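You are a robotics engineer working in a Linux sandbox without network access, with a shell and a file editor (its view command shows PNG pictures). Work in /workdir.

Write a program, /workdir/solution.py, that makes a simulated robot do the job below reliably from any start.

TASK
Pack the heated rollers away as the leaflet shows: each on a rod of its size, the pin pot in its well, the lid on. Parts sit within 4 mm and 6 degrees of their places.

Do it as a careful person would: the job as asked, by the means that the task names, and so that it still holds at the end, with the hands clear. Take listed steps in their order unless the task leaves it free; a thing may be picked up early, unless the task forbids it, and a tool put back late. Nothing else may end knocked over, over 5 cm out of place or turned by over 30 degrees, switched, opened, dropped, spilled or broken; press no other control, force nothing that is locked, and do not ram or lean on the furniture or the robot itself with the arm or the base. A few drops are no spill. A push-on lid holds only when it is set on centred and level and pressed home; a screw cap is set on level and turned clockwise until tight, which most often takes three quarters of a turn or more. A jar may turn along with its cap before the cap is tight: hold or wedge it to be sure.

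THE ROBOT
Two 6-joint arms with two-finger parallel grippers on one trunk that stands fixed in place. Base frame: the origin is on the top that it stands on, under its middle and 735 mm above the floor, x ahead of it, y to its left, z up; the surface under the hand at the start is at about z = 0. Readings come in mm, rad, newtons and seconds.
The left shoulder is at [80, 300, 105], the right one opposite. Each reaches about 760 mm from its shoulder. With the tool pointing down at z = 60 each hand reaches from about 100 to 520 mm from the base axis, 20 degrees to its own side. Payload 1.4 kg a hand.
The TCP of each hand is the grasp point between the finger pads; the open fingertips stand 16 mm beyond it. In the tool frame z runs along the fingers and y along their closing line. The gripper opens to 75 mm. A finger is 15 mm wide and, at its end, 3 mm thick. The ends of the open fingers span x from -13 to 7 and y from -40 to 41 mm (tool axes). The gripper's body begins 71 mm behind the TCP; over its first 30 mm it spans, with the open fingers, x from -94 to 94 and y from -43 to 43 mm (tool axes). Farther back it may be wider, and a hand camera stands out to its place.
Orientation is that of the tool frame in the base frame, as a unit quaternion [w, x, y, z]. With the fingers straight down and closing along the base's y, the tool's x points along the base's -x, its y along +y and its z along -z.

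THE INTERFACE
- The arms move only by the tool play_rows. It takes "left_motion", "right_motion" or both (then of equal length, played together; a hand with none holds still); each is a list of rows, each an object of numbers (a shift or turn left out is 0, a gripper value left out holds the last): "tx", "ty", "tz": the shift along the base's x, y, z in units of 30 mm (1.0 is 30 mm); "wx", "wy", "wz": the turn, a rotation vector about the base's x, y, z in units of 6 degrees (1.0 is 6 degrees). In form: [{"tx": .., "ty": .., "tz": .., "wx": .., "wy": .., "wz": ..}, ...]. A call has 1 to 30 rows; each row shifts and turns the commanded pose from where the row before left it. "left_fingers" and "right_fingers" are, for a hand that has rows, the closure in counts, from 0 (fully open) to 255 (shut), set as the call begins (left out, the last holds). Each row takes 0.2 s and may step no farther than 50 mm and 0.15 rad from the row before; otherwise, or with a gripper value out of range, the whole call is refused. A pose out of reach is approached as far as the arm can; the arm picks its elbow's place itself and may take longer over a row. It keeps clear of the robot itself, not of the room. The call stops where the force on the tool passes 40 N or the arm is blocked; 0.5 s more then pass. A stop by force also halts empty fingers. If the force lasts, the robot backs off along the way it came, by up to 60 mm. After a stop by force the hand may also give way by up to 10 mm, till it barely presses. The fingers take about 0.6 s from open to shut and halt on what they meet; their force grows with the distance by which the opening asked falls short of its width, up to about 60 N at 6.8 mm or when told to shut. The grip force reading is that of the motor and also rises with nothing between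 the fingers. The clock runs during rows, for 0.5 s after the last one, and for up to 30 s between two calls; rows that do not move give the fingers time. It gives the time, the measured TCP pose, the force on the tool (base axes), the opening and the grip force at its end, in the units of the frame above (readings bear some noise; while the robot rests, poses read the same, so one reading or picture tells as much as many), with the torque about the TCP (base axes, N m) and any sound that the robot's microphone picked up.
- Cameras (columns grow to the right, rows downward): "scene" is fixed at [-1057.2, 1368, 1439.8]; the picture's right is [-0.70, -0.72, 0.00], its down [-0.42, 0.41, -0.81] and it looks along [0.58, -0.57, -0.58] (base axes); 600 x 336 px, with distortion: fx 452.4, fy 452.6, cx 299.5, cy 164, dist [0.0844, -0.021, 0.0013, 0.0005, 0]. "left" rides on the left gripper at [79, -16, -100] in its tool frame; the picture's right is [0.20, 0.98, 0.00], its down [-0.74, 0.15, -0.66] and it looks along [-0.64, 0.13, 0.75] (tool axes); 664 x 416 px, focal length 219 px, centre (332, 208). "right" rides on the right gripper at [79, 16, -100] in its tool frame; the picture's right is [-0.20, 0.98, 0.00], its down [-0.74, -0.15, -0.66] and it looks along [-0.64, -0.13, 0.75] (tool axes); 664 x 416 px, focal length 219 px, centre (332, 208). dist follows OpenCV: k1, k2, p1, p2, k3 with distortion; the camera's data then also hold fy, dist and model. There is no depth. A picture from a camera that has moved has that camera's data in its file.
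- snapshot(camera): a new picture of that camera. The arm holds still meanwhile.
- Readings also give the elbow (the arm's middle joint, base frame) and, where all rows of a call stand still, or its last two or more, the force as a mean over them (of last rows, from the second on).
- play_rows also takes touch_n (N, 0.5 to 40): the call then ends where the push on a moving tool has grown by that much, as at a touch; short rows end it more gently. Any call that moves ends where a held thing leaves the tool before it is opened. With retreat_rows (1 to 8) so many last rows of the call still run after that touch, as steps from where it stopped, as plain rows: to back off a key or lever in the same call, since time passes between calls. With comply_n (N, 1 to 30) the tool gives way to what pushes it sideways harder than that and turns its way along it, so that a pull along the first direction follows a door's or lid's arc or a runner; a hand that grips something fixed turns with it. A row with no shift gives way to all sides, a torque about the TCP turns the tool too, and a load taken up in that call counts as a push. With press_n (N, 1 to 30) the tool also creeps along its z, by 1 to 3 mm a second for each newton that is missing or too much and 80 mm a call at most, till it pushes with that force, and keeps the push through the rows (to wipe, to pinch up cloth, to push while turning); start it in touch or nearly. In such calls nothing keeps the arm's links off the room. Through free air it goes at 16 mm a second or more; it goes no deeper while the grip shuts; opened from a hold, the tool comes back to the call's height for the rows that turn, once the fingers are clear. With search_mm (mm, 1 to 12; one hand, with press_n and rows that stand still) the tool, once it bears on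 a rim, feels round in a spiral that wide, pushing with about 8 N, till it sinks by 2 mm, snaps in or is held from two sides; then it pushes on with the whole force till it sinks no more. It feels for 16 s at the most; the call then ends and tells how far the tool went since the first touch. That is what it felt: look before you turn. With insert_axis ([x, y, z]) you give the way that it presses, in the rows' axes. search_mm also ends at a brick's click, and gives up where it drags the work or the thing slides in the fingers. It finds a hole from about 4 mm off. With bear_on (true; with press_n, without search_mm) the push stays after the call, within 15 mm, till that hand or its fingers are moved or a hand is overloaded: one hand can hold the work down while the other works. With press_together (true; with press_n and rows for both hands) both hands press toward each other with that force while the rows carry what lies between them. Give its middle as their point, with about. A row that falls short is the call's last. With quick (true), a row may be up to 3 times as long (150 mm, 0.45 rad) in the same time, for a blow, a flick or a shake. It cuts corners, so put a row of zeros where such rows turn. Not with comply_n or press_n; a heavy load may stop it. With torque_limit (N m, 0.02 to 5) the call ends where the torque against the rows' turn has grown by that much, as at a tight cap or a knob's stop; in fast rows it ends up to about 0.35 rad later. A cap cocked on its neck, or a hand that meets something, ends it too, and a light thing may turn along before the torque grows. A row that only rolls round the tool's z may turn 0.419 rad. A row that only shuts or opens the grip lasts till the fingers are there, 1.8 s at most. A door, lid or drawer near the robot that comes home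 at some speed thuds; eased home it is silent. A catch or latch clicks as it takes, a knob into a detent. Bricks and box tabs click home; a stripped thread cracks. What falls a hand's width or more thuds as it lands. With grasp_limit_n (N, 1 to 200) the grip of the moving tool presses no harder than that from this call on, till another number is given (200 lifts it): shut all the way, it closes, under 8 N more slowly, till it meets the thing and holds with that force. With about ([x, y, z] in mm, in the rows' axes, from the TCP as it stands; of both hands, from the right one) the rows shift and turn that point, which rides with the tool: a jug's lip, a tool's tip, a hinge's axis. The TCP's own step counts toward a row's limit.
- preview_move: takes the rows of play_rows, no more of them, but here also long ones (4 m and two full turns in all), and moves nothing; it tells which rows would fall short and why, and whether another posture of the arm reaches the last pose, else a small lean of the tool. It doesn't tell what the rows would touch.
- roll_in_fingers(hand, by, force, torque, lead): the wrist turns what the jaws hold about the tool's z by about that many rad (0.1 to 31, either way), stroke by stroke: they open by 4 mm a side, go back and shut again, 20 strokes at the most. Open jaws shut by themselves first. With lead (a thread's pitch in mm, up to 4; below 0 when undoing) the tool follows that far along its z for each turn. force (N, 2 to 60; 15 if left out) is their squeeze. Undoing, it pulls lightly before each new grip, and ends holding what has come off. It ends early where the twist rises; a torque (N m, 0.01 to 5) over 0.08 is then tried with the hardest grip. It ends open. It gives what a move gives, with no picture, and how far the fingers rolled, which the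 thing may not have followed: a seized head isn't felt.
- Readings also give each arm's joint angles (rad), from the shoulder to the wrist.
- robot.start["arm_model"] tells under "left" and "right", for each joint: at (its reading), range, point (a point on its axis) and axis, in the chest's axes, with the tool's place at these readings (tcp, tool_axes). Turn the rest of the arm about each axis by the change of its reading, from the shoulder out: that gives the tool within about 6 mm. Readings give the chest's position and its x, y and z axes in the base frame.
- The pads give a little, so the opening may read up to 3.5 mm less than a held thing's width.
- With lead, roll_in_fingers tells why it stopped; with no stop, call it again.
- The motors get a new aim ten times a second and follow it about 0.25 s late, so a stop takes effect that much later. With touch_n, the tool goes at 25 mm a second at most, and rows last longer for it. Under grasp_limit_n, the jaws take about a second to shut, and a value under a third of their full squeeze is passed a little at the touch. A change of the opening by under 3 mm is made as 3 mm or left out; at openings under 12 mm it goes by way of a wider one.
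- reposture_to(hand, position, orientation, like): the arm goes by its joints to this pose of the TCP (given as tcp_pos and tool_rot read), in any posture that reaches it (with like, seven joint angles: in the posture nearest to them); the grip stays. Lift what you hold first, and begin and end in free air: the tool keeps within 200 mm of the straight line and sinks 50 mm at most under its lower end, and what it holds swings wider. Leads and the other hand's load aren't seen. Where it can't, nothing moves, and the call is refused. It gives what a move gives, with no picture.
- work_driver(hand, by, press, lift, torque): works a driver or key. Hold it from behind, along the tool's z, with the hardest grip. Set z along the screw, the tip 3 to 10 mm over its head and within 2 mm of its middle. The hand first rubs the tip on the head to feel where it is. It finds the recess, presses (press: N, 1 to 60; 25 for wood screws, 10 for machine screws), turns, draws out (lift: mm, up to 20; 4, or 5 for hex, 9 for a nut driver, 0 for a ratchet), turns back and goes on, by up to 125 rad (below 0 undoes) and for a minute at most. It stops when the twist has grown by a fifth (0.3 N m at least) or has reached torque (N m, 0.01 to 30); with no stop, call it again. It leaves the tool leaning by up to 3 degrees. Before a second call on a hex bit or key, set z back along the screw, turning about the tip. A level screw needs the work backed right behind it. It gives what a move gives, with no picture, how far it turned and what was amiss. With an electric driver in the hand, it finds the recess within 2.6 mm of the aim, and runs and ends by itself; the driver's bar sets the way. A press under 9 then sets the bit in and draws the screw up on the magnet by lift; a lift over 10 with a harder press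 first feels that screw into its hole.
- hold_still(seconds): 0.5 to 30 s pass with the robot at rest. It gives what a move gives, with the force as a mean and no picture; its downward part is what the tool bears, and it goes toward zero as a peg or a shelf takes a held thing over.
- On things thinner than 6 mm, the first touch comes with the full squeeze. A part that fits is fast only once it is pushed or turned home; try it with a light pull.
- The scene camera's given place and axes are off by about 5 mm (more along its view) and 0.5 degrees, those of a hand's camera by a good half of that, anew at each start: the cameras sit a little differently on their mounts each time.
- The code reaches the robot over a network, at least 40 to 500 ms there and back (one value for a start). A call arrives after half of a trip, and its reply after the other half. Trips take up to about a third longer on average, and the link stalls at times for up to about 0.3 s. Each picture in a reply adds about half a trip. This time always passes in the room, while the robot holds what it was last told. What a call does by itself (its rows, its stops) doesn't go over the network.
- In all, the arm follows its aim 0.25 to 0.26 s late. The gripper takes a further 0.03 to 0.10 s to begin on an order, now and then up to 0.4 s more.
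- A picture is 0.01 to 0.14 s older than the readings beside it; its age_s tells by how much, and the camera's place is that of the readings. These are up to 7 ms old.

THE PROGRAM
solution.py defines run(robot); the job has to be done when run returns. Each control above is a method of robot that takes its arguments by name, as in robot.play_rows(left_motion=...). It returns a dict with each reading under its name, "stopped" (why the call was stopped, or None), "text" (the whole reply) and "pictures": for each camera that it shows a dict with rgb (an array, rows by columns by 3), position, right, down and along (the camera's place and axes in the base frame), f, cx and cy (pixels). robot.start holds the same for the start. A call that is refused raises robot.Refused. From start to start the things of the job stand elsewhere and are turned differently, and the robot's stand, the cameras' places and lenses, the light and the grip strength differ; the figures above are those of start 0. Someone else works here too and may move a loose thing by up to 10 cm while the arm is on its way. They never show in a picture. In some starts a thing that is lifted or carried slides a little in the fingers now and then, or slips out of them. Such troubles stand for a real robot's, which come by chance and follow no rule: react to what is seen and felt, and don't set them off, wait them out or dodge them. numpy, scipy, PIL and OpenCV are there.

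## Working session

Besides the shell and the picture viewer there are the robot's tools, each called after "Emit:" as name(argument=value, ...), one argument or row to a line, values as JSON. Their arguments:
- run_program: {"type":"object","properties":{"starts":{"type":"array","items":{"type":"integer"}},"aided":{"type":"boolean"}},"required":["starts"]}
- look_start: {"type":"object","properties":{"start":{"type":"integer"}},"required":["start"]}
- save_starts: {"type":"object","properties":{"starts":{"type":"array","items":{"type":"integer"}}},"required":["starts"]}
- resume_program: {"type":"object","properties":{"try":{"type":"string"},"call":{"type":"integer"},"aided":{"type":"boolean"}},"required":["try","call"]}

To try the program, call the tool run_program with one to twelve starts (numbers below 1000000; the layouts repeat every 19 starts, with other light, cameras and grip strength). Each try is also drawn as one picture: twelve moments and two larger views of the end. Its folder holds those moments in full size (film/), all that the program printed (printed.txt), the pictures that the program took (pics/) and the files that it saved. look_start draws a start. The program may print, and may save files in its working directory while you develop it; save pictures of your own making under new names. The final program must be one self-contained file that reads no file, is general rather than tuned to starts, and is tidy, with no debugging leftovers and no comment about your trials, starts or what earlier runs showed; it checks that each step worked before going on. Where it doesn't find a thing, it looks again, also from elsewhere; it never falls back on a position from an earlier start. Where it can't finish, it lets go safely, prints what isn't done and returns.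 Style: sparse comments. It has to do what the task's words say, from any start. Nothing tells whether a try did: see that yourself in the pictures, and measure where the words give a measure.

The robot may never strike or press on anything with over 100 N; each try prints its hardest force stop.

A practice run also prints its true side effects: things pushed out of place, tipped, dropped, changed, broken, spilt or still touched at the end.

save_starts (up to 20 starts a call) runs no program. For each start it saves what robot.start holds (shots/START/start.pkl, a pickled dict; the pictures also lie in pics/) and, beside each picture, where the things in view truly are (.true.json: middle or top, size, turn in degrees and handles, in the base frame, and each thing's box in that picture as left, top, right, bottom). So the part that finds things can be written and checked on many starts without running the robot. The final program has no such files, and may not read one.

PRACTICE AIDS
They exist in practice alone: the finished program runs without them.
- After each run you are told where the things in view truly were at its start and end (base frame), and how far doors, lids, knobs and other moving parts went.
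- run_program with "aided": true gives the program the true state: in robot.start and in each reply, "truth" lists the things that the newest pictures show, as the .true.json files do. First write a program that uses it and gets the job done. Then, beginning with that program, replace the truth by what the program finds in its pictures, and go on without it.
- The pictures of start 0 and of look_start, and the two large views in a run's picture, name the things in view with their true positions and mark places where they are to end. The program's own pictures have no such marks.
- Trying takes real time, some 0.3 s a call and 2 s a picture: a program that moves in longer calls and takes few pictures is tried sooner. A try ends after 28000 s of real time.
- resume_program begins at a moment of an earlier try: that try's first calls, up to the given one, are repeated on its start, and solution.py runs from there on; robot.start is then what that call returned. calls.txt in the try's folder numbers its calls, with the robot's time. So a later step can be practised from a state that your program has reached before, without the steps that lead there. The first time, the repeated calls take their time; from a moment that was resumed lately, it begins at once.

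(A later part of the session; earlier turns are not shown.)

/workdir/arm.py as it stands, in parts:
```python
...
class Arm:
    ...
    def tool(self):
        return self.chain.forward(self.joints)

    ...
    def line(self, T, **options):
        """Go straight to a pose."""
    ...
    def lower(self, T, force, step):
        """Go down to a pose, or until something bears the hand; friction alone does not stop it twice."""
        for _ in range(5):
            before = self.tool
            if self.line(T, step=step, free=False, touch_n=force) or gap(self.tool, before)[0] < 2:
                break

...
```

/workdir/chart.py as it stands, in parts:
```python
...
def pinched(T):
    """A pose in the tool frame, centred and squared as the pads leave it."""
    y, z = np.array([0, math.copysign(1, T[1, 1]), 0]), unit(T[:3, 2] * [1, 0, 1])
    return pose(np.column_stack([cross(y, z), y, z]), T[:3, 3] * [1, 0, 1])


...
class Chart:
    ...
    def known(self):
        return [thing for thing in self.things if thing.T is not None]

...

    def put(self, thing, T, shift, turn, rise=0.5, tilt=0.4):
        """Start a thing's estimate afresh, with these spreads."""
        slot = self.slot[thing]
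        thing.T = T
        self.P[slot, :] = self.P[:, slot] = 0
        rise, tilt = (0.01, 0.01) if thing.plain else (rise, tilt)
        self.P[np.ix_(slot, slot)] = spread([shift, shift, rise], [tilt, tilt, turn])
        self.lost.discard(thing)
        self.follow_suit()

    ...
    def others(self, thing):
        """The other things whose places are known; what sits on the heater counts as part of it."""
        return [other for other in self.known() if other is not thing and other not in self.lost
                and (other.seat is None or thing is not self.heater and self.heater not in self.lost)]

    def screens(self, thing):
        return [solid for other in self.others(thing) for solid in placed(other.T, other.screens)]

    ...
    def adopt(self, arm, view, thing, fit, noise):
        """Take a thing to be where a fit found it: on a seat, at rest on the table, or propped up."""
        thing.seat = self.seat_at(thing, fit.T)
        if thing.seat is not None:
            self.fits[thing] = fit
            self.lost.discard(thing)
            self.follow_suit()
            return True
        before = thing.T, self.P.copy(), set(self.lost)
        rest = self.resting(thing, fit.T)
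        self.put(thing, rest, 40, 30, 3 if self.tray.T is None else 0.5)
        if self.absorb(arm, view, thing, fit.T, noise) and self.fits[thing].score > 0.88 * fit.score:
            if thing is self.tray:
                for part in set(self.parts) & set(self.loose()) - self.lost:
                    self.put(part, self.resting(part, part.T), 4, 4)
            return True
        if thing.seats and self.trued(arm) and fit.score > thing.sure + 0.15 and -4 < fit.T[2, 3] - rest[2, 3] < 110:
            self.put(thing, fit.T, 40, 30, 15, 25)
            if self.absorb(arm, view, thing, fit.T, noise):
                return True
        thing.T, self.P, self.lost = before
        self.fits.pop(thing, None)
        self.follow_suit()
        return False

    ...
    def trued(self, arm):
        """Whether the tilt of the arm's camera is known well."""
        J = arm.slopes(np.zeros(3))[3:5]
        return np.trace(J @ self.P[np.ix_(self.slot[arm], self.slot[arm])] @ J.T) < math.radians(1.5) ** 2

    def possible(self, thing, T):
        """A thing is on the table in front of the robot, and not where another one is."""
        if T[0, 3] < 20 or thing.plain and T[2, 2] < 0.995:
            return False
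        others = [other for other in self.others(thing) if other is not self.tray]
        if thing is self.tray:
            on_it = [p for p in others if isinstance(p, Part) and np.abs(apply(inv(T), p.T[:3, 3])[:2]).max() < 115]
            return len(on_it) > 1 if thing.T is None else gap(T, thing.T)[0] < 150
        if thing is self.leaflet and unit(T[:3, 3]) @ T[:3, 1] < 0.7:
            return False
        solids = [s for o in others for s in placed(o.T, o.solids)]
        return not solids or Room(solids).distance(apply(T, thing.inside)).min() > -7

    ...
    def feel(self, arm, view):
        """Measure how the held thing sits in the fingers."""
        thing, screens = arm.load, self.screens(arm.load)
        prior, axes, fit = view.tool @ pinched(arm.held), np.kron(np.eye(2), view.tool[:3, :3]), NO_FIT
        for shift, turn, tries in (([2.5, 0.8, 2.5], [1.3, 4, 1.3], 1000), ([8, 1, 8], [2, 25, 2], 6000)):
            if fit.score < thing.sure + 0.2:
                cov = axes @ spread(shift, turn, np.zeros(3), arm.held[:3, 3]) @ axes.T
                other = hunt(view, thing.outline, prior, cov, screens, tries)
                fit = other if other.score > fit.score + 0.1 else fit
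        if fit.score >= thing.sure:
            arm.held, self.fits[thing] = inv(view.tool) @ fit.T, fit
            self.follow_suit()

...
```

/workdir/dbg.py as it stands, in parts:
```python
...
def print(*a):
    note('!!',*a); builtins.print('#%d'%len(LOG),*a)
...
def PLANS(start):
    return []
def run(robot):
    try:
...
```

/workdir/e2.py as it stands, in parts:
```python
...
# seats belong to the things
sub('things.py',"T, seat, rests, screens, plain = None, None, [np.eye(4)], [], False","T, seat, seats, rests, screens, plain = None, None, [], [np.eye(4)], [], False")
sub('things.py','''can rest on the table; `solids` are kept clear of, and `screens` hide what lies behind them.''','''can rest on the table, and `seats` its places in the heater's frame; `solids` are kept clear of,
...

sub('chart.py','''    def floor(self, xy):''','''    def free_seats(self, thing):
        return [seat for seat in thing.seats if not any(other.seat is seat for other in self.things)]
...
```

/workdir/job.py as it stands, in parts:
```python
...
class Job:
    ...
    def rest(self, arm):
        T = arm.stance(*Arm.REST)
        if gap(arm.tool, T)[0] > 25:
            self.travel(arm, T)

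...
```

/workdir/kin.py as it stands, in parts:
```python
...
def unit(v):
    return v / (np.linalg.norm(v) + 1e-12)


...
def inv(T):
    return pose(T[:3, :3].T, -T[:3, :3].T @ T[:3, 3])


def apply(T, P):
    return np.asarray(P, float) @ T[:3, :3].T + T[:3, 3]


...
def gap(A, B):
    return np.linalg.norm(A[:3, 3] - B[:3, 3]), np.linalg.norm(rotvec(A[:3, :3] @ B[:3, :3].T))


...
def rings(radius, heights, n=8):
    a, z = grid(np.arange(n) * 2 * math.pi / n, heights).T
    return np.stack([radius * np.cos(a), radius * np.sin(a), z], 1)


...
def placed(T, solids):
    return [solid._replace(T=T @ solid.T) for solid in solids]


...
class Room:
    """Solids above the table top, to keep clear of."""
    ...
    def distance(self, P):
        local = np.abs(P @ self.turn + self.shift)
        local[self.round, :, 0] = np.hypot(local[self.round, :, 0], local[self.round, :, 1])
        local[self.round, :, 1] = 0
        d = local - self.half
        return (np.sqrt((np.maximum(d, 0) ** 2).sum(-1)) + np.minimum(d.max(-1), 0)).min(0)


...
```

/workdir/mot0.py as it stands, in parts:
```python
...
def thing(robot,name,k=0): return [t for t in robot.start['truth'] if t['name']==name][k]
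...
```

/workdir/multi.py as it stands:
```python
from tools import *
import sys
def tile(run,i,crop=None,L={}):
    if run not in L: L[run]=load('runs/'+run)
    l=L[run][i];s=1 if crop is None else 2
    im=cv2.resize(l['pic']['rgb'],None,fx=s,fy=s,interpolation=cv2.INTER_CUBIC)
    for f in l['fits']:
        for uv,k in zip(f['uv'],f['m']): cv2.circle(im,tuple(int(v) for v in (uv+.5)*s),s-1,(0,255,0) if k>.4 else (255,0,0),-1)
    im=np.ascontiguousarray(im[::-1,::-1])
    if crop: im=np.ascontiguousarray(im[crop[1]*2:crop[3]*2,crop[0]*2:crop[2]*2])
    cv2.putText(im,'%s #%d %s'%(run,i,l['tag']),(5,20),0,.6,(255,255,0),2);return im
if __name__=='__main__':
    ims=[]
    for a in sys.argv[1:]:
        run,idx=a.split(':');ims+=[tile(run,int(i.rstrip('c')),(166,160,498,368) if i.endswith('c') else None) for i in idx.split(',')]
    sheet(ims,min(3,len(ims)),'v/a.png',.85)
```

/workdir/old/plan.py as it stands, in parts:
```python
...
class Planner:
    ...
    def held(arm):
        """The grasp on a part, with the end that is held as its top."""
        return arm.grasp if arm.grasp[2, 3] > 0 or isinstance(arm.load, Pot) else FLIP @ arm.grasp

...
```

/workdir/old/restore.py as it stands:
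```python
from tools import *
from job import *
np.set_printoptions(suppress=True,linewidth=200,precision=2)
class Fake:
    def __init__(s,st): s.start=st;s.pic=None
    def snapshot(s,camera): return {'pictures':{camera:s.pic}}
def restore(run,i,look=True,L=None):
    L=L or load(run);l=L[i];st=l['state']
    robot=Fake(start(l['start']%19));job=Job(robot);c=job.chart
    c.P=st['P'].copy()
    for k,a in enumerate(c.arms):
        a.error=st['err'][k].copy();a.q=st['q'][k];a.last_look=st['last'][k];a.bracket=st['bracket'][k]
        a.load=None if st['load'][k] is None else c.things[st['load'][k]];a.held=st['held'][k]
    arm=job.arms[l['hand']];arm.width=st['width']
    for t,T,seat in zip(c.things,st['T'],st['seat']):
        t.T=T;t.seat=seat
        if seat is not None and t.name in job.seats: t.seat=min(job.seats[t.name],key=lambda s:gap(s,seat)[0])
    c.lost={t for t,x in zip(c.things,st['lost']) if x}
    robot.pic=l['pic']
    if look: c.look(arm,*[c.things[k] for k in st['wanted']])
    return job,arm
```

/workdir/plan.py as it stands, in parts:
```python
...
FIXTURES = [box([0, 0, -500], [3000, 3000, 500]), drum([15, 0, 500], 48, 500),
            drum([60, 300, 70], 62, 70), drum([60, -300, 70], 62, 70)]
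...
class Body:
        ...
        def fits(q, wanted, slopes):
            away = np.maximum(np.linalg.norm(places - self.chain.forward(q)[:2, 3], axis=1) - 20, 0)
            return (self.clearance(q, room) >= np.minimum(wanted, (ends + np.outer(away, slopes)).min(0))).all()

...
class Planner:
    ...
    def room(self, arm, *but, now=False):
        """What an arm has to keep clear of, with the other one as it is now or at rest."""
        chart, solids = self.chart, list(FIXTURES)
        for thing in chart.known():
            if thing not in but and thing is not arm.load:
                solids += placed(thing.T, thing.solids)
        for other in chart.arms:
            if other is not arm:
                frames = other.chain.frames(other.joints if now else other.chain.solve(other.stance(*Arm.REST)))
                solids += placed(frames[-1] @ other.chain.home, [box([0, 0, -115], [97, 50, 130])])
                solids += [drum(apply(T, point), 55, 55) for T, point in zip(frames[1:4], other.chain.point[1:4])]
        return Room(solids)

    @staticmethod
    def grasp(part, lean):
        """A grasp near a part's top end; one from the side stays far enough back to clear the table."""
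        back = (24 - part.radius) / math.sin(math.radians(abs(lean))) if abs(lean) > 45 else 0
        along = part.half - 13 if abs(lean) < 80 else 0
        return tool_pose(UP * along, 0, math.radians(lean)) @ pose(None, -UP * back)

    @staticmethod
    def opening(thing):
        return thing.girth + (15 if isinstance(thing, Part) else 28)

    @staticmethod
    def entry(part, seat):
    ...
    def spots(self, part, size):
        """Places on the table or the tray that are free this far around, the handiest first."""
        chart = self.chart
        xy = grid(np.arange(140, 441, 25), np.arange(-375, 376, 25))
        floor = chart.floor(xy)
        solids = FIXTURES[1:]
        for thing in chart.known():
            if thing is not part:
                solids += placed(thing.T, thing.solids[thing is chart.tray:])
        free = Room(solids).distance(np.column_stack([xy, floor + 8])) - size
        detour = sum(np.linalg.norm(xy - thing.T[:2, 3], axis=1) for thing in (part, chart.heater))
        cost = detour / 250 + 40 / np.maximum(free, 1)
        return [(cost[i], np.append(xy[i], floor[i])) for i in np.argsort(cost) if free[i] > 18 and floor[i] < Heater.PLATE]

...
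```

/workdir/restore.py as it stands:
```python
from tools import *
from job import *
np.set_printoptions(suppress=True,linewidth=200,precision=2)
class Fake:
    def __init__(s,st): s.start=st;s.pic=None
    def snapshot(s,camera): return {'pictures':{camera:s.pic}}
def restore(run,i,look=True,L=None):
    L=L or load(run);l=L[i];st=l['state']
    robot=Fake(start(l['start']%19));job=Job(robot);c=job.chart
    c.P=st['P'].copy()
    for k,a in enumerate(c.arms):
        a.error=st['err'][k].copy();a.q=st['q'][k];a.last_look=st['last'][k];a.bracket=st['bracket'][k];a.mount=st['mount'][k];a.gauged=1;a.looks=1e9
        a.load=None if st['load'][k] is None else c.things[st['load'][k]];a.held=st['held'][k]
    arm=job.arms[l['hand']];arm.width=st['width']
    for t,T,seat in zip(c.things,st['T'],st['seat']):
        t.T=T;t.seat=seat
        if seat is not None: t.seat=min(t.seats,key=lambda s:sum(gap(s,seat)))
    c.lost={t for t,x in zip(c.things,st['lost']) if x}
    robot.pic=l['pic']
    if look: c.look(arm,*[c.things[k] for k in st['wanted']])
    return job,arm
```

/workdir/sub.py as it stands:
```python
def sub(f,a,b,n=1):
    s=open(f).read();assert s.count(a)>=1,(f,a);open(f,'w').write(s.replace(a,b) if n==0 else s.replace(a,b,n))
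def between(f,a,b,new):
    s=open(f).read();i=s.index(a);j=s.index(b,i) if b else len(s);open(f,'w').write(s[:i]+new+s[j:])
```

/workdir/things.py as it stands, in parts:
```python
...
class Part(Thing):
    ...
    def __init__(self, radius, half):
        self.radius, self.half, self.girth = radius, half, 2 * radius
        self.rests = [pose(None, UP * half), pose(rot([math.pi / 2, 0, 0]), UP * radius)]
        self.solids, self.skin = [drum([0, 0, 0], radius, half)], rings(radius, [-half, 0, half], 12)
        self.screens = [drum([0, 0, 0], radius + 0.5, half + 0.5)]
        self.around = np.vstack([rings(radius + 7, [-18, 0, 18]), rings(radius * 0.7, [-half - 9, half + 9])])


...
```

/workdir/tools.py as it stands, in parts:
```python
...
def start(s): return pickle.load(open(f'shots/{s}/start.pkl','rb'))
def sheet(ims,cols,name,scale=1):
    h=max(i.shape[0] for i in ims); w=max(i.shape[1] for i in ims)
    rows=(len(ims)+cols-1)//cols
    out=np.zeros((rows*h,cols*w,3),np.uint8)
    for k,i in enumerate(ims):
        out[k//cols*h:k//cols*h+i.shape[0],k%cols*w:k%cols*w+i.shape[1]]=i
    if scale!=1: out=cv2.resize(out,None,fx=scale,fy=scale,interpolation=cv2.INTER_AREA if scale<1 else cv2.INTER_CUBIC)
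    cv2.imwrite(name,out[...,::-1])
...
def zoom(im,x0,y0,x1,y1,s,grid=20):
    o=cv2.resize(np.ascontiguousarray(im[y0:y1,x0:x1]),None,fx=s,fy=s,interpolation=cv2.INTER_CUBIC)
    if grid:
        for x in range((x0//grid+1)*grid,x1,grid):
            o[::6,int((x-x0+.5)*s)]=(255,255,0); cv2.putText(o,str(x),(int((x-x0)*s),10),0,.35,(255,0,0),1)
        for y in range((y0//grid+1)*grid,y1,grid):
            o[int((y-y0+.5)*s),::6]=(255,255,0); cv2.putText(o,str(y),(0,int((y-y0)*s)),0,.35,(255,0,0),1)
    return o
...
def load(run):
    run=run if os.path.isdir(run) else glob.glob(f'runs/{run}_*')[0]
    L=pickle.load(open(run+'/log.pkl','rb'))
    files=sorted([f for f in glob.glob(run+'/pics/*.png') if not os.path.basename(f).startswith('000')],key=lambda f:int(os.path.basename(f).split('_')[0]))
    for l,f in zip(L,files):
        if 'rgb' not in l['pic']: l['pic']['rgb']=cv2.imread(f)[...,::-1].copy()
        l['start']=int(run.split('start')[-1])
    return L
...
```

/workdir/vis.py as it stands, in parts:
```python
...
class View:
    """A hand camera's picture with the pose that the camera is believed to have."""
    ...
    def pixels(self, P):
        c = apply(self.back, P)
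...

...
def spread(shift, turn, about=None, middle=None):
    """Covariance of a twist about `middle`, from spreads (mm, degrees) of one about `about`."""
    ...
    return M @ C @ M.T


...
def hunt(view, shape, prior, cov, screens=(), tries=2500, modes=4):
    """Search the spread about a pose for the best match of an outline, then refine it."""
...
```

```bash
cd /workdir && python rep.py 018 | cut -c1-600; for r in runs/018*; do awk '/^#/{print $2}' $r/log.txt | uniq -c | awk '$2=="centre"{printf "%s ",$1}'; echo; done; sed -n '/^#52 /,/^#60 /p' runs/018_start41/log.txt | sed 's/dq.*F \[/F [/' | cut -c1-170; echo; sed -n '/^#47 /,/^#52 /p;/^#63 /,/^#70 /p' runs/018_start19/log.txt | sed 's/dq.*F \[/F [/' | cut -c1-170
```

```text
runs/018_start19 looks 104 maxF 7 touch ['lay_off<set_down', 'lower<cover', 'lower<lay_off'] []
runs/018_start20 looks 92 maxF 9 touch ['lower<cover', 'lower<lay_off'] []
runs/018_start21 looks 104 maxF 7 touch ['lower<cover', 'lower<insert', 'lower<lay_off'] []
    moved: | heater lid #18..19 [-79. -21.   0.]
runs/018_start23 looks 98 maxF 7 touch ['lower<cover', 'lower<lay_off'] [('travel<cover', 'heard: thud stopped in row 10 (left hand): the held thing left the tool; the')]
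    moved: | heater lid #84..85 [ 77. -13. -37.]
runs/018_start24 looks 105 maxF 7 touch ['lower<cover', 'lower<lay_off'] [('travel<cover', 'stopped in row 5 (left hand): the held thing left the tool; the commanded po')]
    moved: | heater lid #91..92 [ 37. -21. -39.]
runs/018_start41 looks 88 maxF 7 touch ['lower<cover', 'lower<insert', 'lower<lay_off'] []
    moved: | tray #54..55 [ 4. -1.  0.] | hair  #52..57 [ 4. -1.  0.]
1 1 1 1 1 2 3 5 
2 4 4 4 4 1 3 
2 6 4 1 4 4 5 
2 1 2 1 3 6 7 
2 5 4 4 2 6 6 
2 3 2 1 1 1 4 
#52 pick r  sma 0.81/57 [ 217.8 -107.2   59.2] tru[ 213. -108.   58.] inhand [-12.9  -0.2  26. ] [-47.4  -0.2] 
    r travel<set_down 28 err [-0.7 -0.3 -2.4] F [ 0.6 -0.7 -0.1] w 24.4 25.6 t 330.3
#53 set_down r  sma 0.63/40 [291.6 -99.3  76.2] tru[ 288. -104.   76.] inhand [-13.2  -0.1  29.7] [-43.3   0.5] 
    r reach<set_down 5 err [ 2.1 -2.1  1.9] F [-0.1 -0.8  0. ] w 24.4 25.4 t 332.8
    r reach<set_down 2 err [2.2 0.3 1.1] F [ 0.2 -1.2 -0.9] w 24.4 25.7 t 333.9
#54 set_down r  sma 0.68/44 [290.2 -99.1  50.4] tru[ 287. -104.   51.] inhand [-13.3  -0.2  29.9] [-43.3   0.5] 
    r lay_off<set_down 4 err [ 0.9 -1.2  2.7] F [ 0.8 -0.7  1.4] w 24.4 25.1 t 336.0
    r lower<lay_off 8 err [ 1.9 -0.9  7. ] F [-0.3 -2.  -1. ] w 24.4 25.9 t 338.3 stopped in row 8 (right hand): the force on the tool changed by as much as was asked; th
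    r lower<lay_off 5 err [ 4.9 -1.5 10.4] F [-1.5  0.1 -1.2] w 24.4 25.6 t 339.4 stopped in row 2 (right hand): the force on the tool changed by as much as was asked; th
    r lower<lay_off 6 err [ 7.9 -2.5 10.1] F [-0.2  0.6 -2. ] w 24.4 25.3 t 340.5 stopped in row 2 (right hand): the force on the tool changed by as much as was asked; th
    r grip<release 3 err [ 1.5 -1.2 -0.9] F [-1.7 -2.5 -0.3] w 36.3 0.1 t 341.9
    r withdraw<release 7 err [ 0.8 -1.  -4.8] F [ 0.2 -0.4 -1.5] w 36.3 0.1 t 343.9
#55 lay_off r  small roller MISSING LOST sma
#56 lay_off r  small roller MISSING LOST sma
    r pause<need 2 err [ 1.3 -0.7 -1.6] F [ 0.7  0.6 -0.4] w 36.3 0.0 t 346.5
!! Setback: the small roller cannot be seen where expected.
    r withdraw 5 err [ 1.6 -0.7 -2.7] F [ 0.9  1.1 -2.4] w 36.3 0.1 t 348.1
    r travel<look_from 26 err [ 3.6 -1.1  3.6] F [-0.7  1.4  0.8] w 36.3 0.0 t 354.0
#57 attempt r  LOST sma
    r travel<look_from 10 err [1.5 2.3 5.3] F [0.7 0.2 1.7] w 36.3 0.0 t 357.3
#58 attempt r  
    r travel<rest 17 err [-1.   0.2  2.2] F [ 0.1  1.3 -2.1] w 36.3 0.0 t 364.2
    l grip<pick 3 err [ 1.5 -1.3  0.4] F [-0.4 -0.3  0. ] w 42.5 0.1 t 365.4
    l travel<pick 36 err [-0.5  1.6  0.4] F [-2.1  3.4 -2.1] w 42.5 0.0 t 374.0
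#59 pick l  sma 0.74/86 [ 298.6 -101.3   34.8] tru[ 296. -104.   35.] 
    l reach<pick 3 err [-0.3  0.2  2. ] F [0.1 0.1 0.9] w 42.5 0.1 t 375.7
    l reach<pick 2 err [ 3.  -1.3  2.1] F [0.3 0.3 0.7] w 42.5 0.1 t 376.7
    l reach<pick 2 err [-1.4  0.4 -1. ] F [ 1.8 -4.6  0.9] w 42.5 0.1 t 377.7
#60 pick l  sma 0.76/88 [ 298.7 -100.5   34.9] tru[ 296. -104.   35.] 

#47 pick r  sma 0.62/49 [ 406.  -171.7   75.1] tru[ 402. -168.   75.] inhand [ 9.8 -0.2 14.8] [-31.2  -0.3] 
    r travel<insert 32 err [2.8 0.1 2.1] F [-1.5 -2.4 -2.2] w 24.3 23.6 t 354.1
#48 insert r  hea 0.82/177 [342.9 172.    1.9] tru[342. 173.  48.] sma 0.65/50 [307.6 153.9 153.1] tru[304. 155. 151.] inhand [10.  -0.4 14.2] [-30.6  -0.1] 
    r centre<insert 4 err [-0.8 -1.6 -3.9] F [3.1 5.8 1.4] w 24.3 23.1 t 356.3
#49 centre r  hea 0.84/172 [343.4 171.5   2. ] tru[342. 173.  48.] sma 0.71/52 [306.2 142.  136.4] tru[306. 150. 128.] inhand [14.1  0.8  5.5] [-23.5   0.4] 
      away [-1.6 -4.4 59. ] tilt 6.4
!! Setback: the right arm does not reach that far.
    r withdraw 2 err [-1.7  3.   2.3] F [-2.6 -3.6 -1.4] w 24.3 23.1 t 357.9
    r travel<set_down 12 err [-2.7 -0.8  2.1] F [ 0.2 -0.5  1.8] w 24.3 22.0 t 362.5
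#50 set_down r  sma 0.58/42 [163.9  98.4  78.5] tru[164. 107.  67.] inhand [14.3  0.2  5.3] [-23.5   0.5] 
    r reach<set_down 5 err [-1.7 -0.2  2.3] F [ 0.5 -0.6  1.8] w 24.3 23.3 t 364.7
    r reach<set_down 2 err [-1.1  2.4  1.8] F [-1.5 -3.  -0.9] w 24.3 22.8 t 365.7
    r reach<set_down 2 err [-3.  -0.6  1. ] F [ 0.8 -1.7 -0.4] w 24.3 23.1 t 366.8
#51 set_down r  sma 0.59/43 [164.  101.6  47.8] tru[165. 110.  36.] inhand [13.9  0.3  5.8] [-23.6   0.4] 
    r lay_off<set_down 4 err [ 0.2 -1.1  8.4] F [-0.2 -0.1  1.1] w 24.3 23.5 t 368.9 stopped in row 4 (right hand): the force on the tool changed by as much as was asked;
    r lower<lay_off 13 err [-0.6 -0.7 22.9] F [-1.5 -3.6 -0.7] w 24.3 23.1 t 370.1 stopped in row 3 (right hand): the force on the tool changed by as much as was asked; t
    r grip<release 3 err [-0.6 -1.6 -0.4] F [ 0.5  2.  -0.5] w 35.4 0.1 t 371.5
    r withdraw<release 7 err [-0.2 -1.4 -3.5] F [ 0.4  0.8 -1.2] w 35.4 0.1 t 373.6
#52 lay_off r  sma 0.63/72 [164.6 100.4  42.8] tru[164. 105.  31.] 
#63 pick r  sma 0.62/43 [ 255.2 -115.7   59.3] tru[ 253. -113.   57.] inhand [-14.3  -0.2  26.3] [47.4  0.5] 
    r travel<set_down 26 err [ 0.4  2.1 -1.4] F [ 0.2  0.2 -0.7] w 24.6 21.5 t 455.9
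#64 set_down r  sma 0.56/39 [ 290.  -123.6   75.8] tru[ 287. -121.   74.] inhand [-16.1   0.1  28.9] [47.9 -0.8] 
    r reach<set_down 5 err [-0.2 -0.  -0.1] F [ 0.3 -1.   0.4] w 24.6 20.9 t 458.1
#65 set_down r  sma 0.58/40 [ 290.8 -126.    49.3] tru[ 288. -124.   49.] inhand [-17.    0.1  30.1] [48.1 -1. ] 
    r lay_off<set_down 4 err [-0.7 -0.1  0.4] F [0.4 0.  0.8] w 24.6 21.2 t 460.2
    r lower<lay_off 9 err [ 1.2 -2.   8.3] F [-0.5  0.9 -0.3] w 24.6 21.0 t 462.5 stopped in row 9 (right hand): the force on the tool changed by as much as was asked; th
    r lower<lay_off 6 err [ 4.7 -2.3 11.4] F [ 0.  -0.1 -1.8] w 24.6 21.5 t 463.8 stopped in row 3 (right hand): the force on the tool changed by as much as was asked; th
    r lower<lay_off 6 err [ 6.7 -5.7 11.4] F [-0.3  2.1 -0.7] w 24.6 21.4 t 465.1 stopped in row 3 (right hand): the force on the tool changed by as much as was asked; th
    r lower<lay_off 7 err [ 6.7 -7.9  9.8] F [-0.5  2.4  0.1] w 24.6 21.4 t 466.3 stopped in row 3 (right hand): the force on the tool changed by as much as was asked; th
    r grip<release 3 err [ 0.6 -2.1 -1.4] F [-0.6  1.6 -0.8] w 35.4 0.1 t 467.5
    r withdraw<release 7 err [-1.1 -1.3 -5.7] F [ 0.4  0.4 -1.4] w 35.4 0.1 t 469.5
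#66 lay_off r  small roller MISSING LOST sma
#67 lay_off r  small roller MISSING LOST sma
    r pause<need 2 err [ 0.6 -0.6 -3.1] F [-0.1  1.4 -1.1] w 35.4 0.0 t 471.7
!! Setback: the small roller cannot be seen where expected.
    r withdraw 5 err [ 0.8 -0.2 -3.7] F [-0.1 -0.2 -1.6] w 35.4 0.0 t 473.3
    r travel<look_from 23 err [ 4.5 -1.1  0.8] F [-0.4  0.2 -0.7] w 35.4 0.1 t 478.7
#68 attempt r  
    r travel<rest 17 err [-2.2  0.5  0.7] F [1.2 0.6 0.8] w 35.4 0.0 t 485.5
    l grip<pick 3 err [0.7 1.5 0. ] F [-0.8 -0.4 -0.5] w 40.5 0.0 t 487.0
    l travel<pick 39 err [-0.7  3.8  0.9] F [-2.   3.7 -0.7] w 40.5 0.1 t 496.3
#69 pick l  sma 0.79/92 [ 300.3 -132.7   35.2] tru[ 296. -130.   35.] 
    l reach<pick 2 err [-0.3  2.7  0.8] F [-0.4 -0.5  0.5] w 40.5 0.1 t 497.8
    l reach<pick 2 err [ 2.7 -0.2  1.1] F [-2.5  4.3 -1.6] w 40.5 0.1 t 498.8
#70 pick l  sma 0.79/92 [ 299.6 -133.3   35.3] tru[ 296. -130.   35.] 
```

```bash
cd /workdir && python multi.py 018_start19:47,48,49,50,51,52; sed -n '/^#43 /,/^#47 /p;/^#52 /,/^#58 /p' runs/018_start19/log.txt | grep "^#" | cut -c1-170
```

```text
#43 insert l  hea 0.89/275 [343.5 173.6   2.1] tru[342. 173.  48.] med 0.84/68 [318.1 203.1 121.2] tru[314. 203. 119.] inhand [ 4.7  0.2 18. ] [-21.7   0.2] 
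#44 insert l  hea 0.88/318 [343.4 173.5   2. ] tru[342. 173.  48.] 
#45 pick r  sma 0.67/79 [ 404.9 -171.7   34.7] tru[ 402. -168.   35.] 
#46 pick r  sma 0.74/87 [ 404.7 -171.6   34.7] tru[ 402. -168.   35.] 
#47 pick r  sma 0.62/49 [ 406.  -171.7   75.1] tru[ 402. -168.   75.] inhand [ 9.8 -0.2 14.8] [-31.2  -0.3] 
#52 lay_off r  sma 0.63/72 [164.6 100.4  42.8] tru[164. 105.  31.] 
#53 pick l  sma 0.75/88 [164.2 101.1  41.7] tru[164. 105.  31.] 
#54 pick l  sma 0.81/95 [164.  100.7  41.3] tru[164. 105.  31.] 
#55 pick l  sma 0.80/62 [161.2  96.7  79.4] tru[160. 100.  72.] inhand [ 5.6  0.2 19.8] [-22.1  -0.1] 
#56 insert l  hea 0.85/195 [342.6 172.5   3.1] tru[342. 173.  48.] sma 0.81/63 [376.7 137.  156.9] tru[373. 139. 154.] inhand [ 5.4  0.3 20. ] [-22.1  -0.2] 
#57 centre l  hea 0.84/241 [343.1 173.    3.1] tru[342. 173.  48.] sma 0.81/63 [368.9 141.8 134.3] tru[364. 143. 132.] inhand [ 5.3  0.2 20.3] [-22.2  -0.2] 
#58 centre l  hea 0.85/245 [343.4 173.3   3.1] tru[342. 173.  48.] sma 0.81/63 [370.3 142.  134.4] tru[366. 143. 132.] inhand [ 5.2  0.2 20.4] [-22.3  -0.2] 
```

View /workdir/v/a.png

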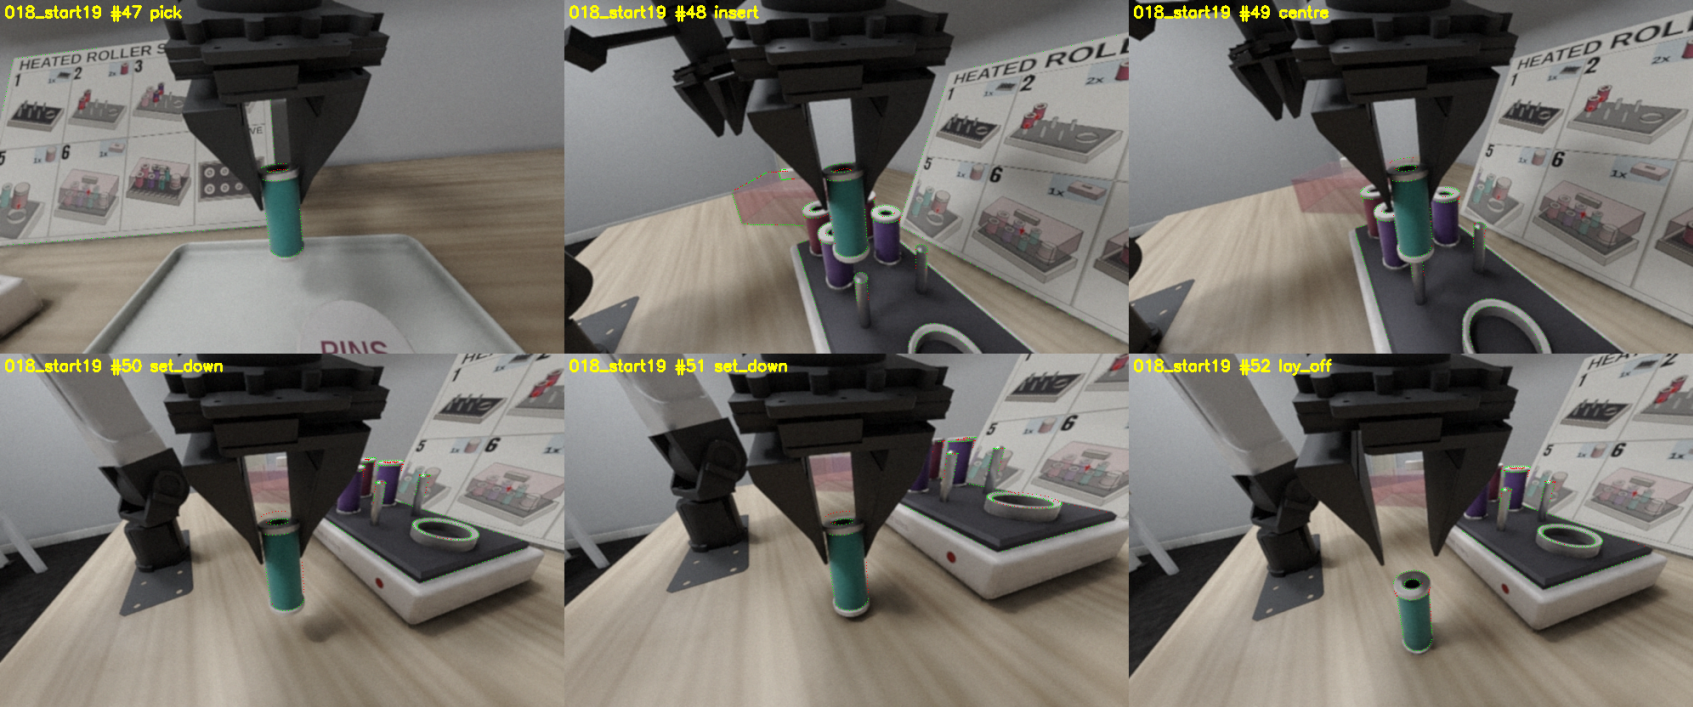

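```bash
cd /workdir && cat > e_.py <<'E'
from restore import *
run='runs/018_start19';L=load(run)
for i in range(45,54):
    l=L[i];st=l['state'];k=l['hand']=='right'
    print(i,l['tag'],'q',st['q'][k].round(2),'bias deg',np.degrees(st['err'][k][:6]+st['err'][k][6:]),[(f['name'][:3],round(f['score'],2)) for f in l['fits']],'sd',np.degrees(np.sqrt(np.diag(st['P'])[12*k:12*k+6])))
for i in (48,49,50,51):
    job,arm=restore(run,i,L=L,look=False);c=job.chart
    view=arm.view();th=arm.load
    prior0=view.tool@pinched(L[48]['state']['held'][1]);axes=np.kron(np.eye(2),view.tool[:3,:3])
    for sh,tu,tr in (([.3,.3,.3],[.3,.3,.3],300),([2.5,.8,2.5],[1.3,4,1.3],1000),([8,1,8],[2,25,2],6000)):
        cov=axes@spread(sh,tu,np.zeros(3),arm.held[:3,3])@axes.T
        f=hunt(view,th.outline,prior0,cov,c.screens(th),tr);G=inv(view.tool)@f.T
        print(i,'%.2f/%d'%(f.score,f.mass),G[:3,3],np.degrees(np.arctan2(G[0,2],abs(G[2,2]))))
E
python e_.py; python multi.py 018_start19:48c,49c,50c
```

```text
45 pick q [0.38 0.09 1.9  0.63 1.65 0.14] bias deg [-0.1  -0.89  0.39  0.71 -0.24 -0.48] [('lea', np.float64(0.86)), ('sma', np.float64(0.67))] sd [0.17 0.23 0.26 0.23 0.22 0.25]
46 pick q [0.38 0.1  1.94 0.59 1.65 0.14] bias deg [-0.39 -0.78  0.37  0.25  0.16 -0.42] [('lea', np.float64(0.89)), ('sma', np.float64(0.74))] sd [0.17 0.23 0.26 0.23 0.21 0.24]
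47 pick q [0.39 0.09 1.9  0.63 1.66 0.14] bias deg [-0.4  -0.74  0.39  0.26  0.16 -0.41] [('sma', np.float64(0.62)), ('lea', np.float64(0.87))] sd [0.17 0.23 0.26 0.22 0.21 0.24]
48 insert q [ 1.06  0.78  0.58  1.24  1.51 -0.07] bias deg [-0.39 -0.76  0.38  0.29  0.14 -0.4 ] [('sma', np.float64(0.65)), ('lid', np.float64(0.54)), ('lea', np.float64(0.87)), ('hea', np.float64(0.82))] sd [0.17 0.23 0.26 0.22 0.21 0.24]
49 centre q [ 1.05  0.71  0.79  1.11  1.52 -0.09] bias deg [-0.06 -0.13  0.46 -0.07  0.34 -0.39] [('sma', np.float64(0.71)), ('hea', np.float64(0.84))] sd [0.15 0.21 0.26 0.21 0.2  0.22]
50 set_down q [1.31 0.38 1.53 0.81 1.56 0.01] bias deg [ 0.15 -0.07  0.49 -0.02  0.18 -0.4 ] [('sma', np.float64(0.58)), ('hea', np.float64(0.75))] sd [0.15 0.21 0.25 0.21 0.19 0.22]
51 set_down q [1.32 0.41 1.61 0.7  1.57 0.01] bias deg [-0.05 -0.4   0.38  0.45  0.04 -0.3 ] [('sma', np.float64(0.59)), ('hea', np.float64(0.67))] sd [0.15 0.21 0.25 0.21 0.19 0.22]
52 lay_off q [1.3  0.36 1.52 0.83 1.55 0.  ] bias deg [-0.03 -0.44  0.45  0.58  0.07 -0.22] [('hea', np.float64(0.76)), ('sma', np.float64(0.63))] sd [0.15 0.21 0.25 0.21 0.19 0.21]
53 pick q [ 1.12 -0.36  2.22  0.93  1.71  0.29] bias deg [-0.09  0.8  -1.68  1.57 -0.09  1.25] [('hea', np.float64(0.78)), ('tra', np.float64(0.75)), ('sma', np.float64(0.75))] sd [0.16 0.19 0.22 0.18 0.16 0.21]
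48 0.64/51 [ 9.73 -0.29 14.71] -31.133895280108668
48 0.65/50 [10.03 -0.36 14.17] -30.583478175671047
48 0.65/50 [10.12 -0.4  14.05] -30.309177185971663
49 0.49/38 [ 9.75 -0.21 14.73] -31.13976794476316
49 0.49/39 [ 9.21 -0.56 16.46] -31.730423669480086
49 0.71/52 [14.07  0.78  5.58] -23.58632165183099
50 0.55/43 [ 9.67  0.02 14.84] -31.10255305792275
50 0.58/45 [ 8.96 -0.13 16.72] -31.820021375244018
50 0.59/45 [ 8.67 -0.25 17.32] -32.24145974116823
51 0.52/41 [ 9.64 -0.08 14.8 ] -31.09491952692268
51 0.58/45 [ 8.82 -0.3  17.1 ] -31.754051912125213
51 0.58/45 [ 8.64 -0.31 17.38] -32.084854079348766
```

View /workdir/v/a.png

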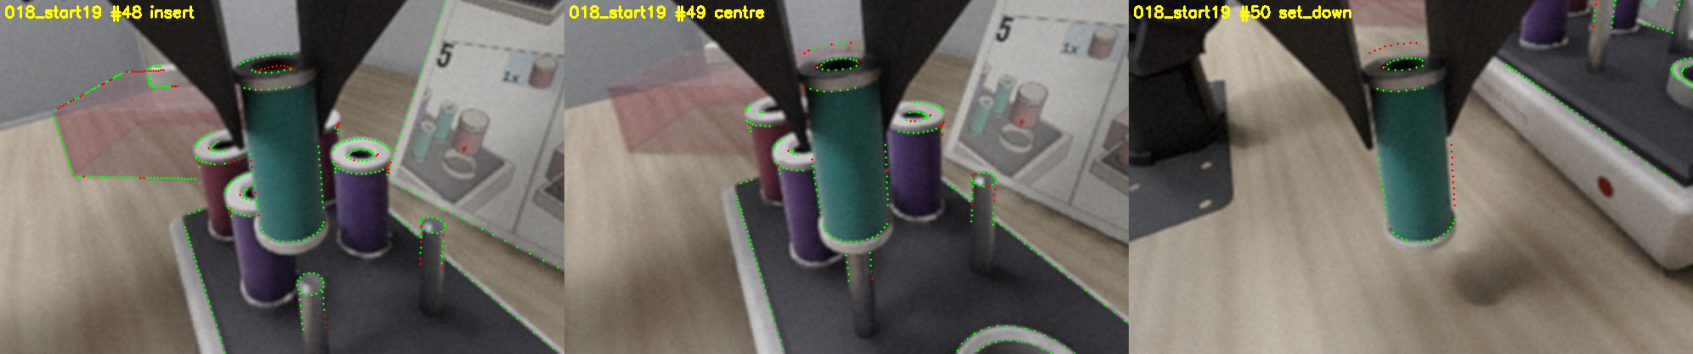

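```bash
cd /workdir && cat > e_.py <<'E'
from restore import *
from scipy.special import erf
from scipy.optimize import least_squares
for run,i in (('018_start19',50),('018_start20',40),('018_start21',40),('018_start23',40),('018_start24',40),('018_start41',40)):
    L=load('runs/'+run);res={}
    for i in range(0,5):
        job,arm=restore('runs/'+run,i,L=L,look=False);pic=L[i]['pic'];g=pic['rgb'][...,1].astype(np.float32)/255
        v=View(pic,np.eye(4),arm.mount,75)
        for s in(1,-1):
            a,b=v.pixels(np.array([[8,s*(37.5+6.6),-16.2],[9.3,s*(37.5+19.6),-50.9]]));t=unit(b-a);n=np.array([t[1],-t[0]])
            vv,uu=np.mgrid[:416,:664];d=np.stack([uu,vv],-1)-a;al=d@t;ac=d@n
            m=(al>5)&(al<30)&(abs(ac)<6);x=ac[m];y=g[m];al=al[m]
            if np.ptp(y)<.3: continue
            for gam in(1,1.5,2.2):
                f=lambda p:np.maximum(p[0]**gam+(p[1]**gam-p[0]**gam)*.5*(1+erf((x-p[2]-p[4]*al)/p[3]/2**.5)),1e-6)**(1/gam)-y
                r=least_squares(f,[y[x<-4].mean(),y[x>4].mean(),0,1,0],bounds=([0,0,-5,.1,-1],[1,1,5,5,1]))
                res.setdefault(gam,[]).append([np.sqrt(2*r.cost/len(y))*255,r.x[3]])
    print(run,{g:np.median(v,0).round(2).tolist() for g,v in res.items()})
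E
python e_.py
```

```text
018_start19 {1: [12.37, 0.47], 1.5: [12.38, 0.46], 2.2: [12.39, 0.45]}
018_start20 {1: [9.23, 0.35], 1.5: [9.23, 0.35], 2.2: [9.23, 0.34]}
018_start21 {1: [10.29, 0.55], 1.5: [10.29, 0.54], 2.2: [10.29, 0.53]}
018_start23 {1: [9.17, 0.62], 1.5: [9.17, 0.6], 2.2: [9.17, 0.57]}
018_start24 {1: [12.52, 0.35], 1.5: [12.54, 0.35], 2.2: [12.55, 0.33]}
018_start41 {1: [8.82, 0.64], 1.5: [8.81, 0.62], 2.2: [8.79, 0.59]}
```

```bash
cd /workdir && cat > e_.py <<'E'
from restore import *
run='runs/018_start19';L=load(run);ims=[]
for i in (47,48,49,50,52):
    im=L[i]['pic']['rgb'][::-1,::-1]
    o=(190,295) if i<52 else (250,298)
    im=zoom((255*(im/255.)**.7).astype(np.uint8),o[1],o[0],o[1]+76,o[0]+130,5,10);ims.append(im)
sheet(ims,5,'v/a.png',1)
E
python e_.py
```

```text
(no output)
```

View /workdir/v/a.png

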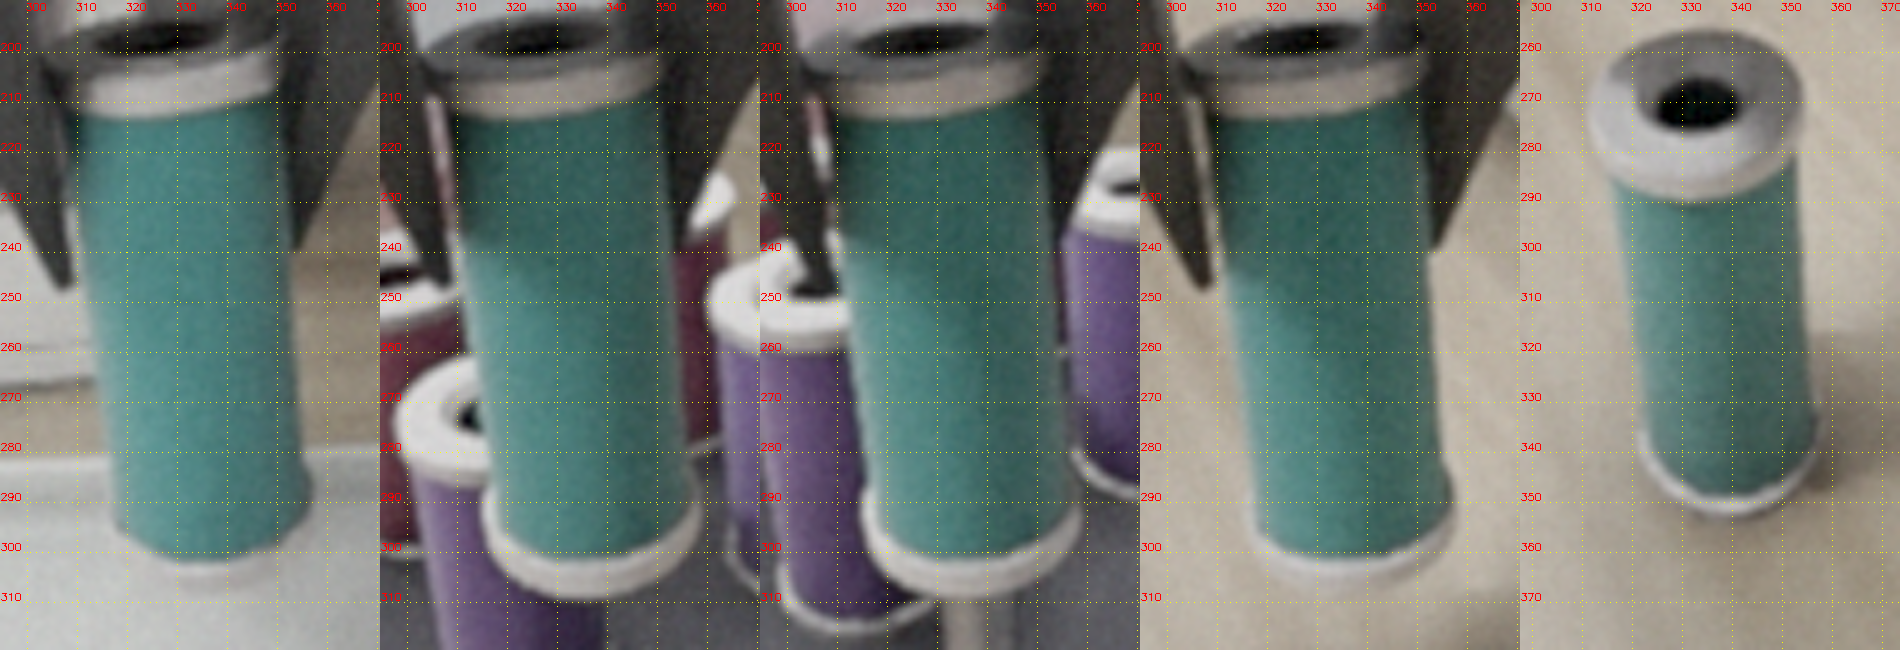

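```bash
cd /workdir && cat > e_.py <<'E'
from sub import *
sub('arm.py','''            before = self.tool
            if self.line(T, step=step, free=False, touch_n=force) or gap(self.tool, before)[0] < 2:''','''            before = self.tool[2, 3]
            if self.line(T, step=step, free=False, touch_n=force) or before - self.tool[2, 3] < 1.5:''')
sub('chart.py','''        for shift, turn, tries in (([2.5, 0.8, 2.5], [1.3, 4, 1.3], 1000), ([8, 1, 8], [2, 25, 2], 6000)):
            if fit.score < thing.sure + 0.2:
                cov = axes @ spread(shift, turn, np.zeros(3), arm.held[:3, 3]) @ axes.T
''','''        for slide, turn, tries in ((0, [1.3, 4, 1.3], 1000), (8, [2, 25, 2], 6000)):
            if fit.score < thing.sure + 0.2:
                cov = axes @ spread([2.5, 0.8, 2.5], turn, np.zeros(3), arm.held[:3, 3]) @ axes.T
                cov[:3, :3] += slide ** 2 * np.outer(prior[:3, 2], prior[:3, 2])
''')
sub('chart.py',"if thing.seats and self.trued(arm) and fit.score > thing.sure + 0.15 and -4 < fit.T[2, 3] - rest[2, 3] < 110:","if thing.seats and self.trued(arm) and fit.score > thing.sure + 0.15 and self.propped(thing, fit.T):")
sub('chart.py',"    def put(self",'''    def propped(self, thing, T):
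        """Whether a thing in this pose would be borne by another one."""
        P, solids = apply(T, thing.skin), self.solids(self.others(thing))
        return bool(solids) and P[:, 2].min() > -5 and Room(solids).distance(P).min() < 6

    def put(self''')
sub('chart.py',"    def screens(self",'''    @staticmethod
    def solids(things):
        return [solid for thing in things for solid in placed(thing.T, thing.solids)]

    def screens(self''')
sub('chart.py',"        solids = [s for o in others for s in placed(o.T, o.solids)]\n        return not solids or Room(solids).distance","        return not others or Room(self.solids(others)).distance")
sub('things.py',"rings(radius, [-half, 0, half], 12)","rings(radius, np.linspace(-half, half, 5), 12)")
between('plan.py',"        chart, solids = self.chart, list(FIXTURES)","        for other in chart.arms","""        chart = self.chart
        solids = FIXTURES + chart.solids(thing for thing in chart.known() if thing not in (*but, arm.load))
""")
sub('dbg.py',"    return []\n","""    k=int(abs(start['left_tcp_pos'][0]*10+start['left_force'][0]*10))
    return TESTS.get(tuple(start['left_tcp_pos']),[])
""")
E
python e_.py; python - <<'E'
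from restore import *
run='runs/018_start19';L=load(run)
for i in (49,52):
    job,arm=restore(run,i,L=L);th=job.chart.things[L[i]['state']['wanted'][-1]];print(arm.held[:3,3],th.T[:3,3],job.chart.fits[th].score)
E
python - <<'E'
from tools import *
for s in range(19): print(s,start(s)['left_tcp_pos'],start(s)['right_tcp_pos'])
E
```

```text
[10.67 -0.13 12.84] [309.71 147.59 131.67] 0.4938621596757379
[13.95  0.28  5.83] [164.6  100.41  42.75] 0.6282444791949766
0 [398.9, 296.5, 132.3] [399.7, -296.5, 130.9]
1 [399.1, 296.3, 120.5] [399.8, -296.9, 130.7]
2 [399.8, 296.3, 120.2] [399.2, -296.9, 130.5]
3 [399.4, 296.4, 130.6] [399.4, -296.8, 130.9]
4 [399.6, 296.3, 130.3] [399.4, -297.1, 130.7]
5 [399.8, 296.9, 112.5] [399.5, -296.9, 130.8]
6 [400.0, 296.5, 131.2] [400.1, -297.7, 130.5]
7 [399.1, 296.7, 130.1] [399.4, -296.6, 130.6]
8 [399.6, 296.8, 131.7] [399.5, -296.6, 130.3]
9 [399.4, 296.3, 113.8] [399.4, -297.5, 130.5]
10 [399.5, 296.7, 130.3] [399.4, -297.3, 130.7]
11 [399.2, 296.0, 117.8] [399.5, -296.7, 130.6]
12 [399.3, 296.7, 120.8] [399.9, -297.2, 130.5]
13 [399.6, 296.4, 119.4] [399.6, -297.9, 130.7]
14 [400.0, 296.2, 130.2] [399.9, -297.0, 130.6]
15 [400.0, 297.0, 120.1] [399.5, -296.7, 130.6]
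16 [399.6, 296.4, 131.7] [399.7, -296.8, 130.6]
17 [399.5, 296.3, 130.3] [399.6, -296.5, 130.8]
18 [399.8, 296.3, 132.3] [399.8, -297.0, 130.5]
```

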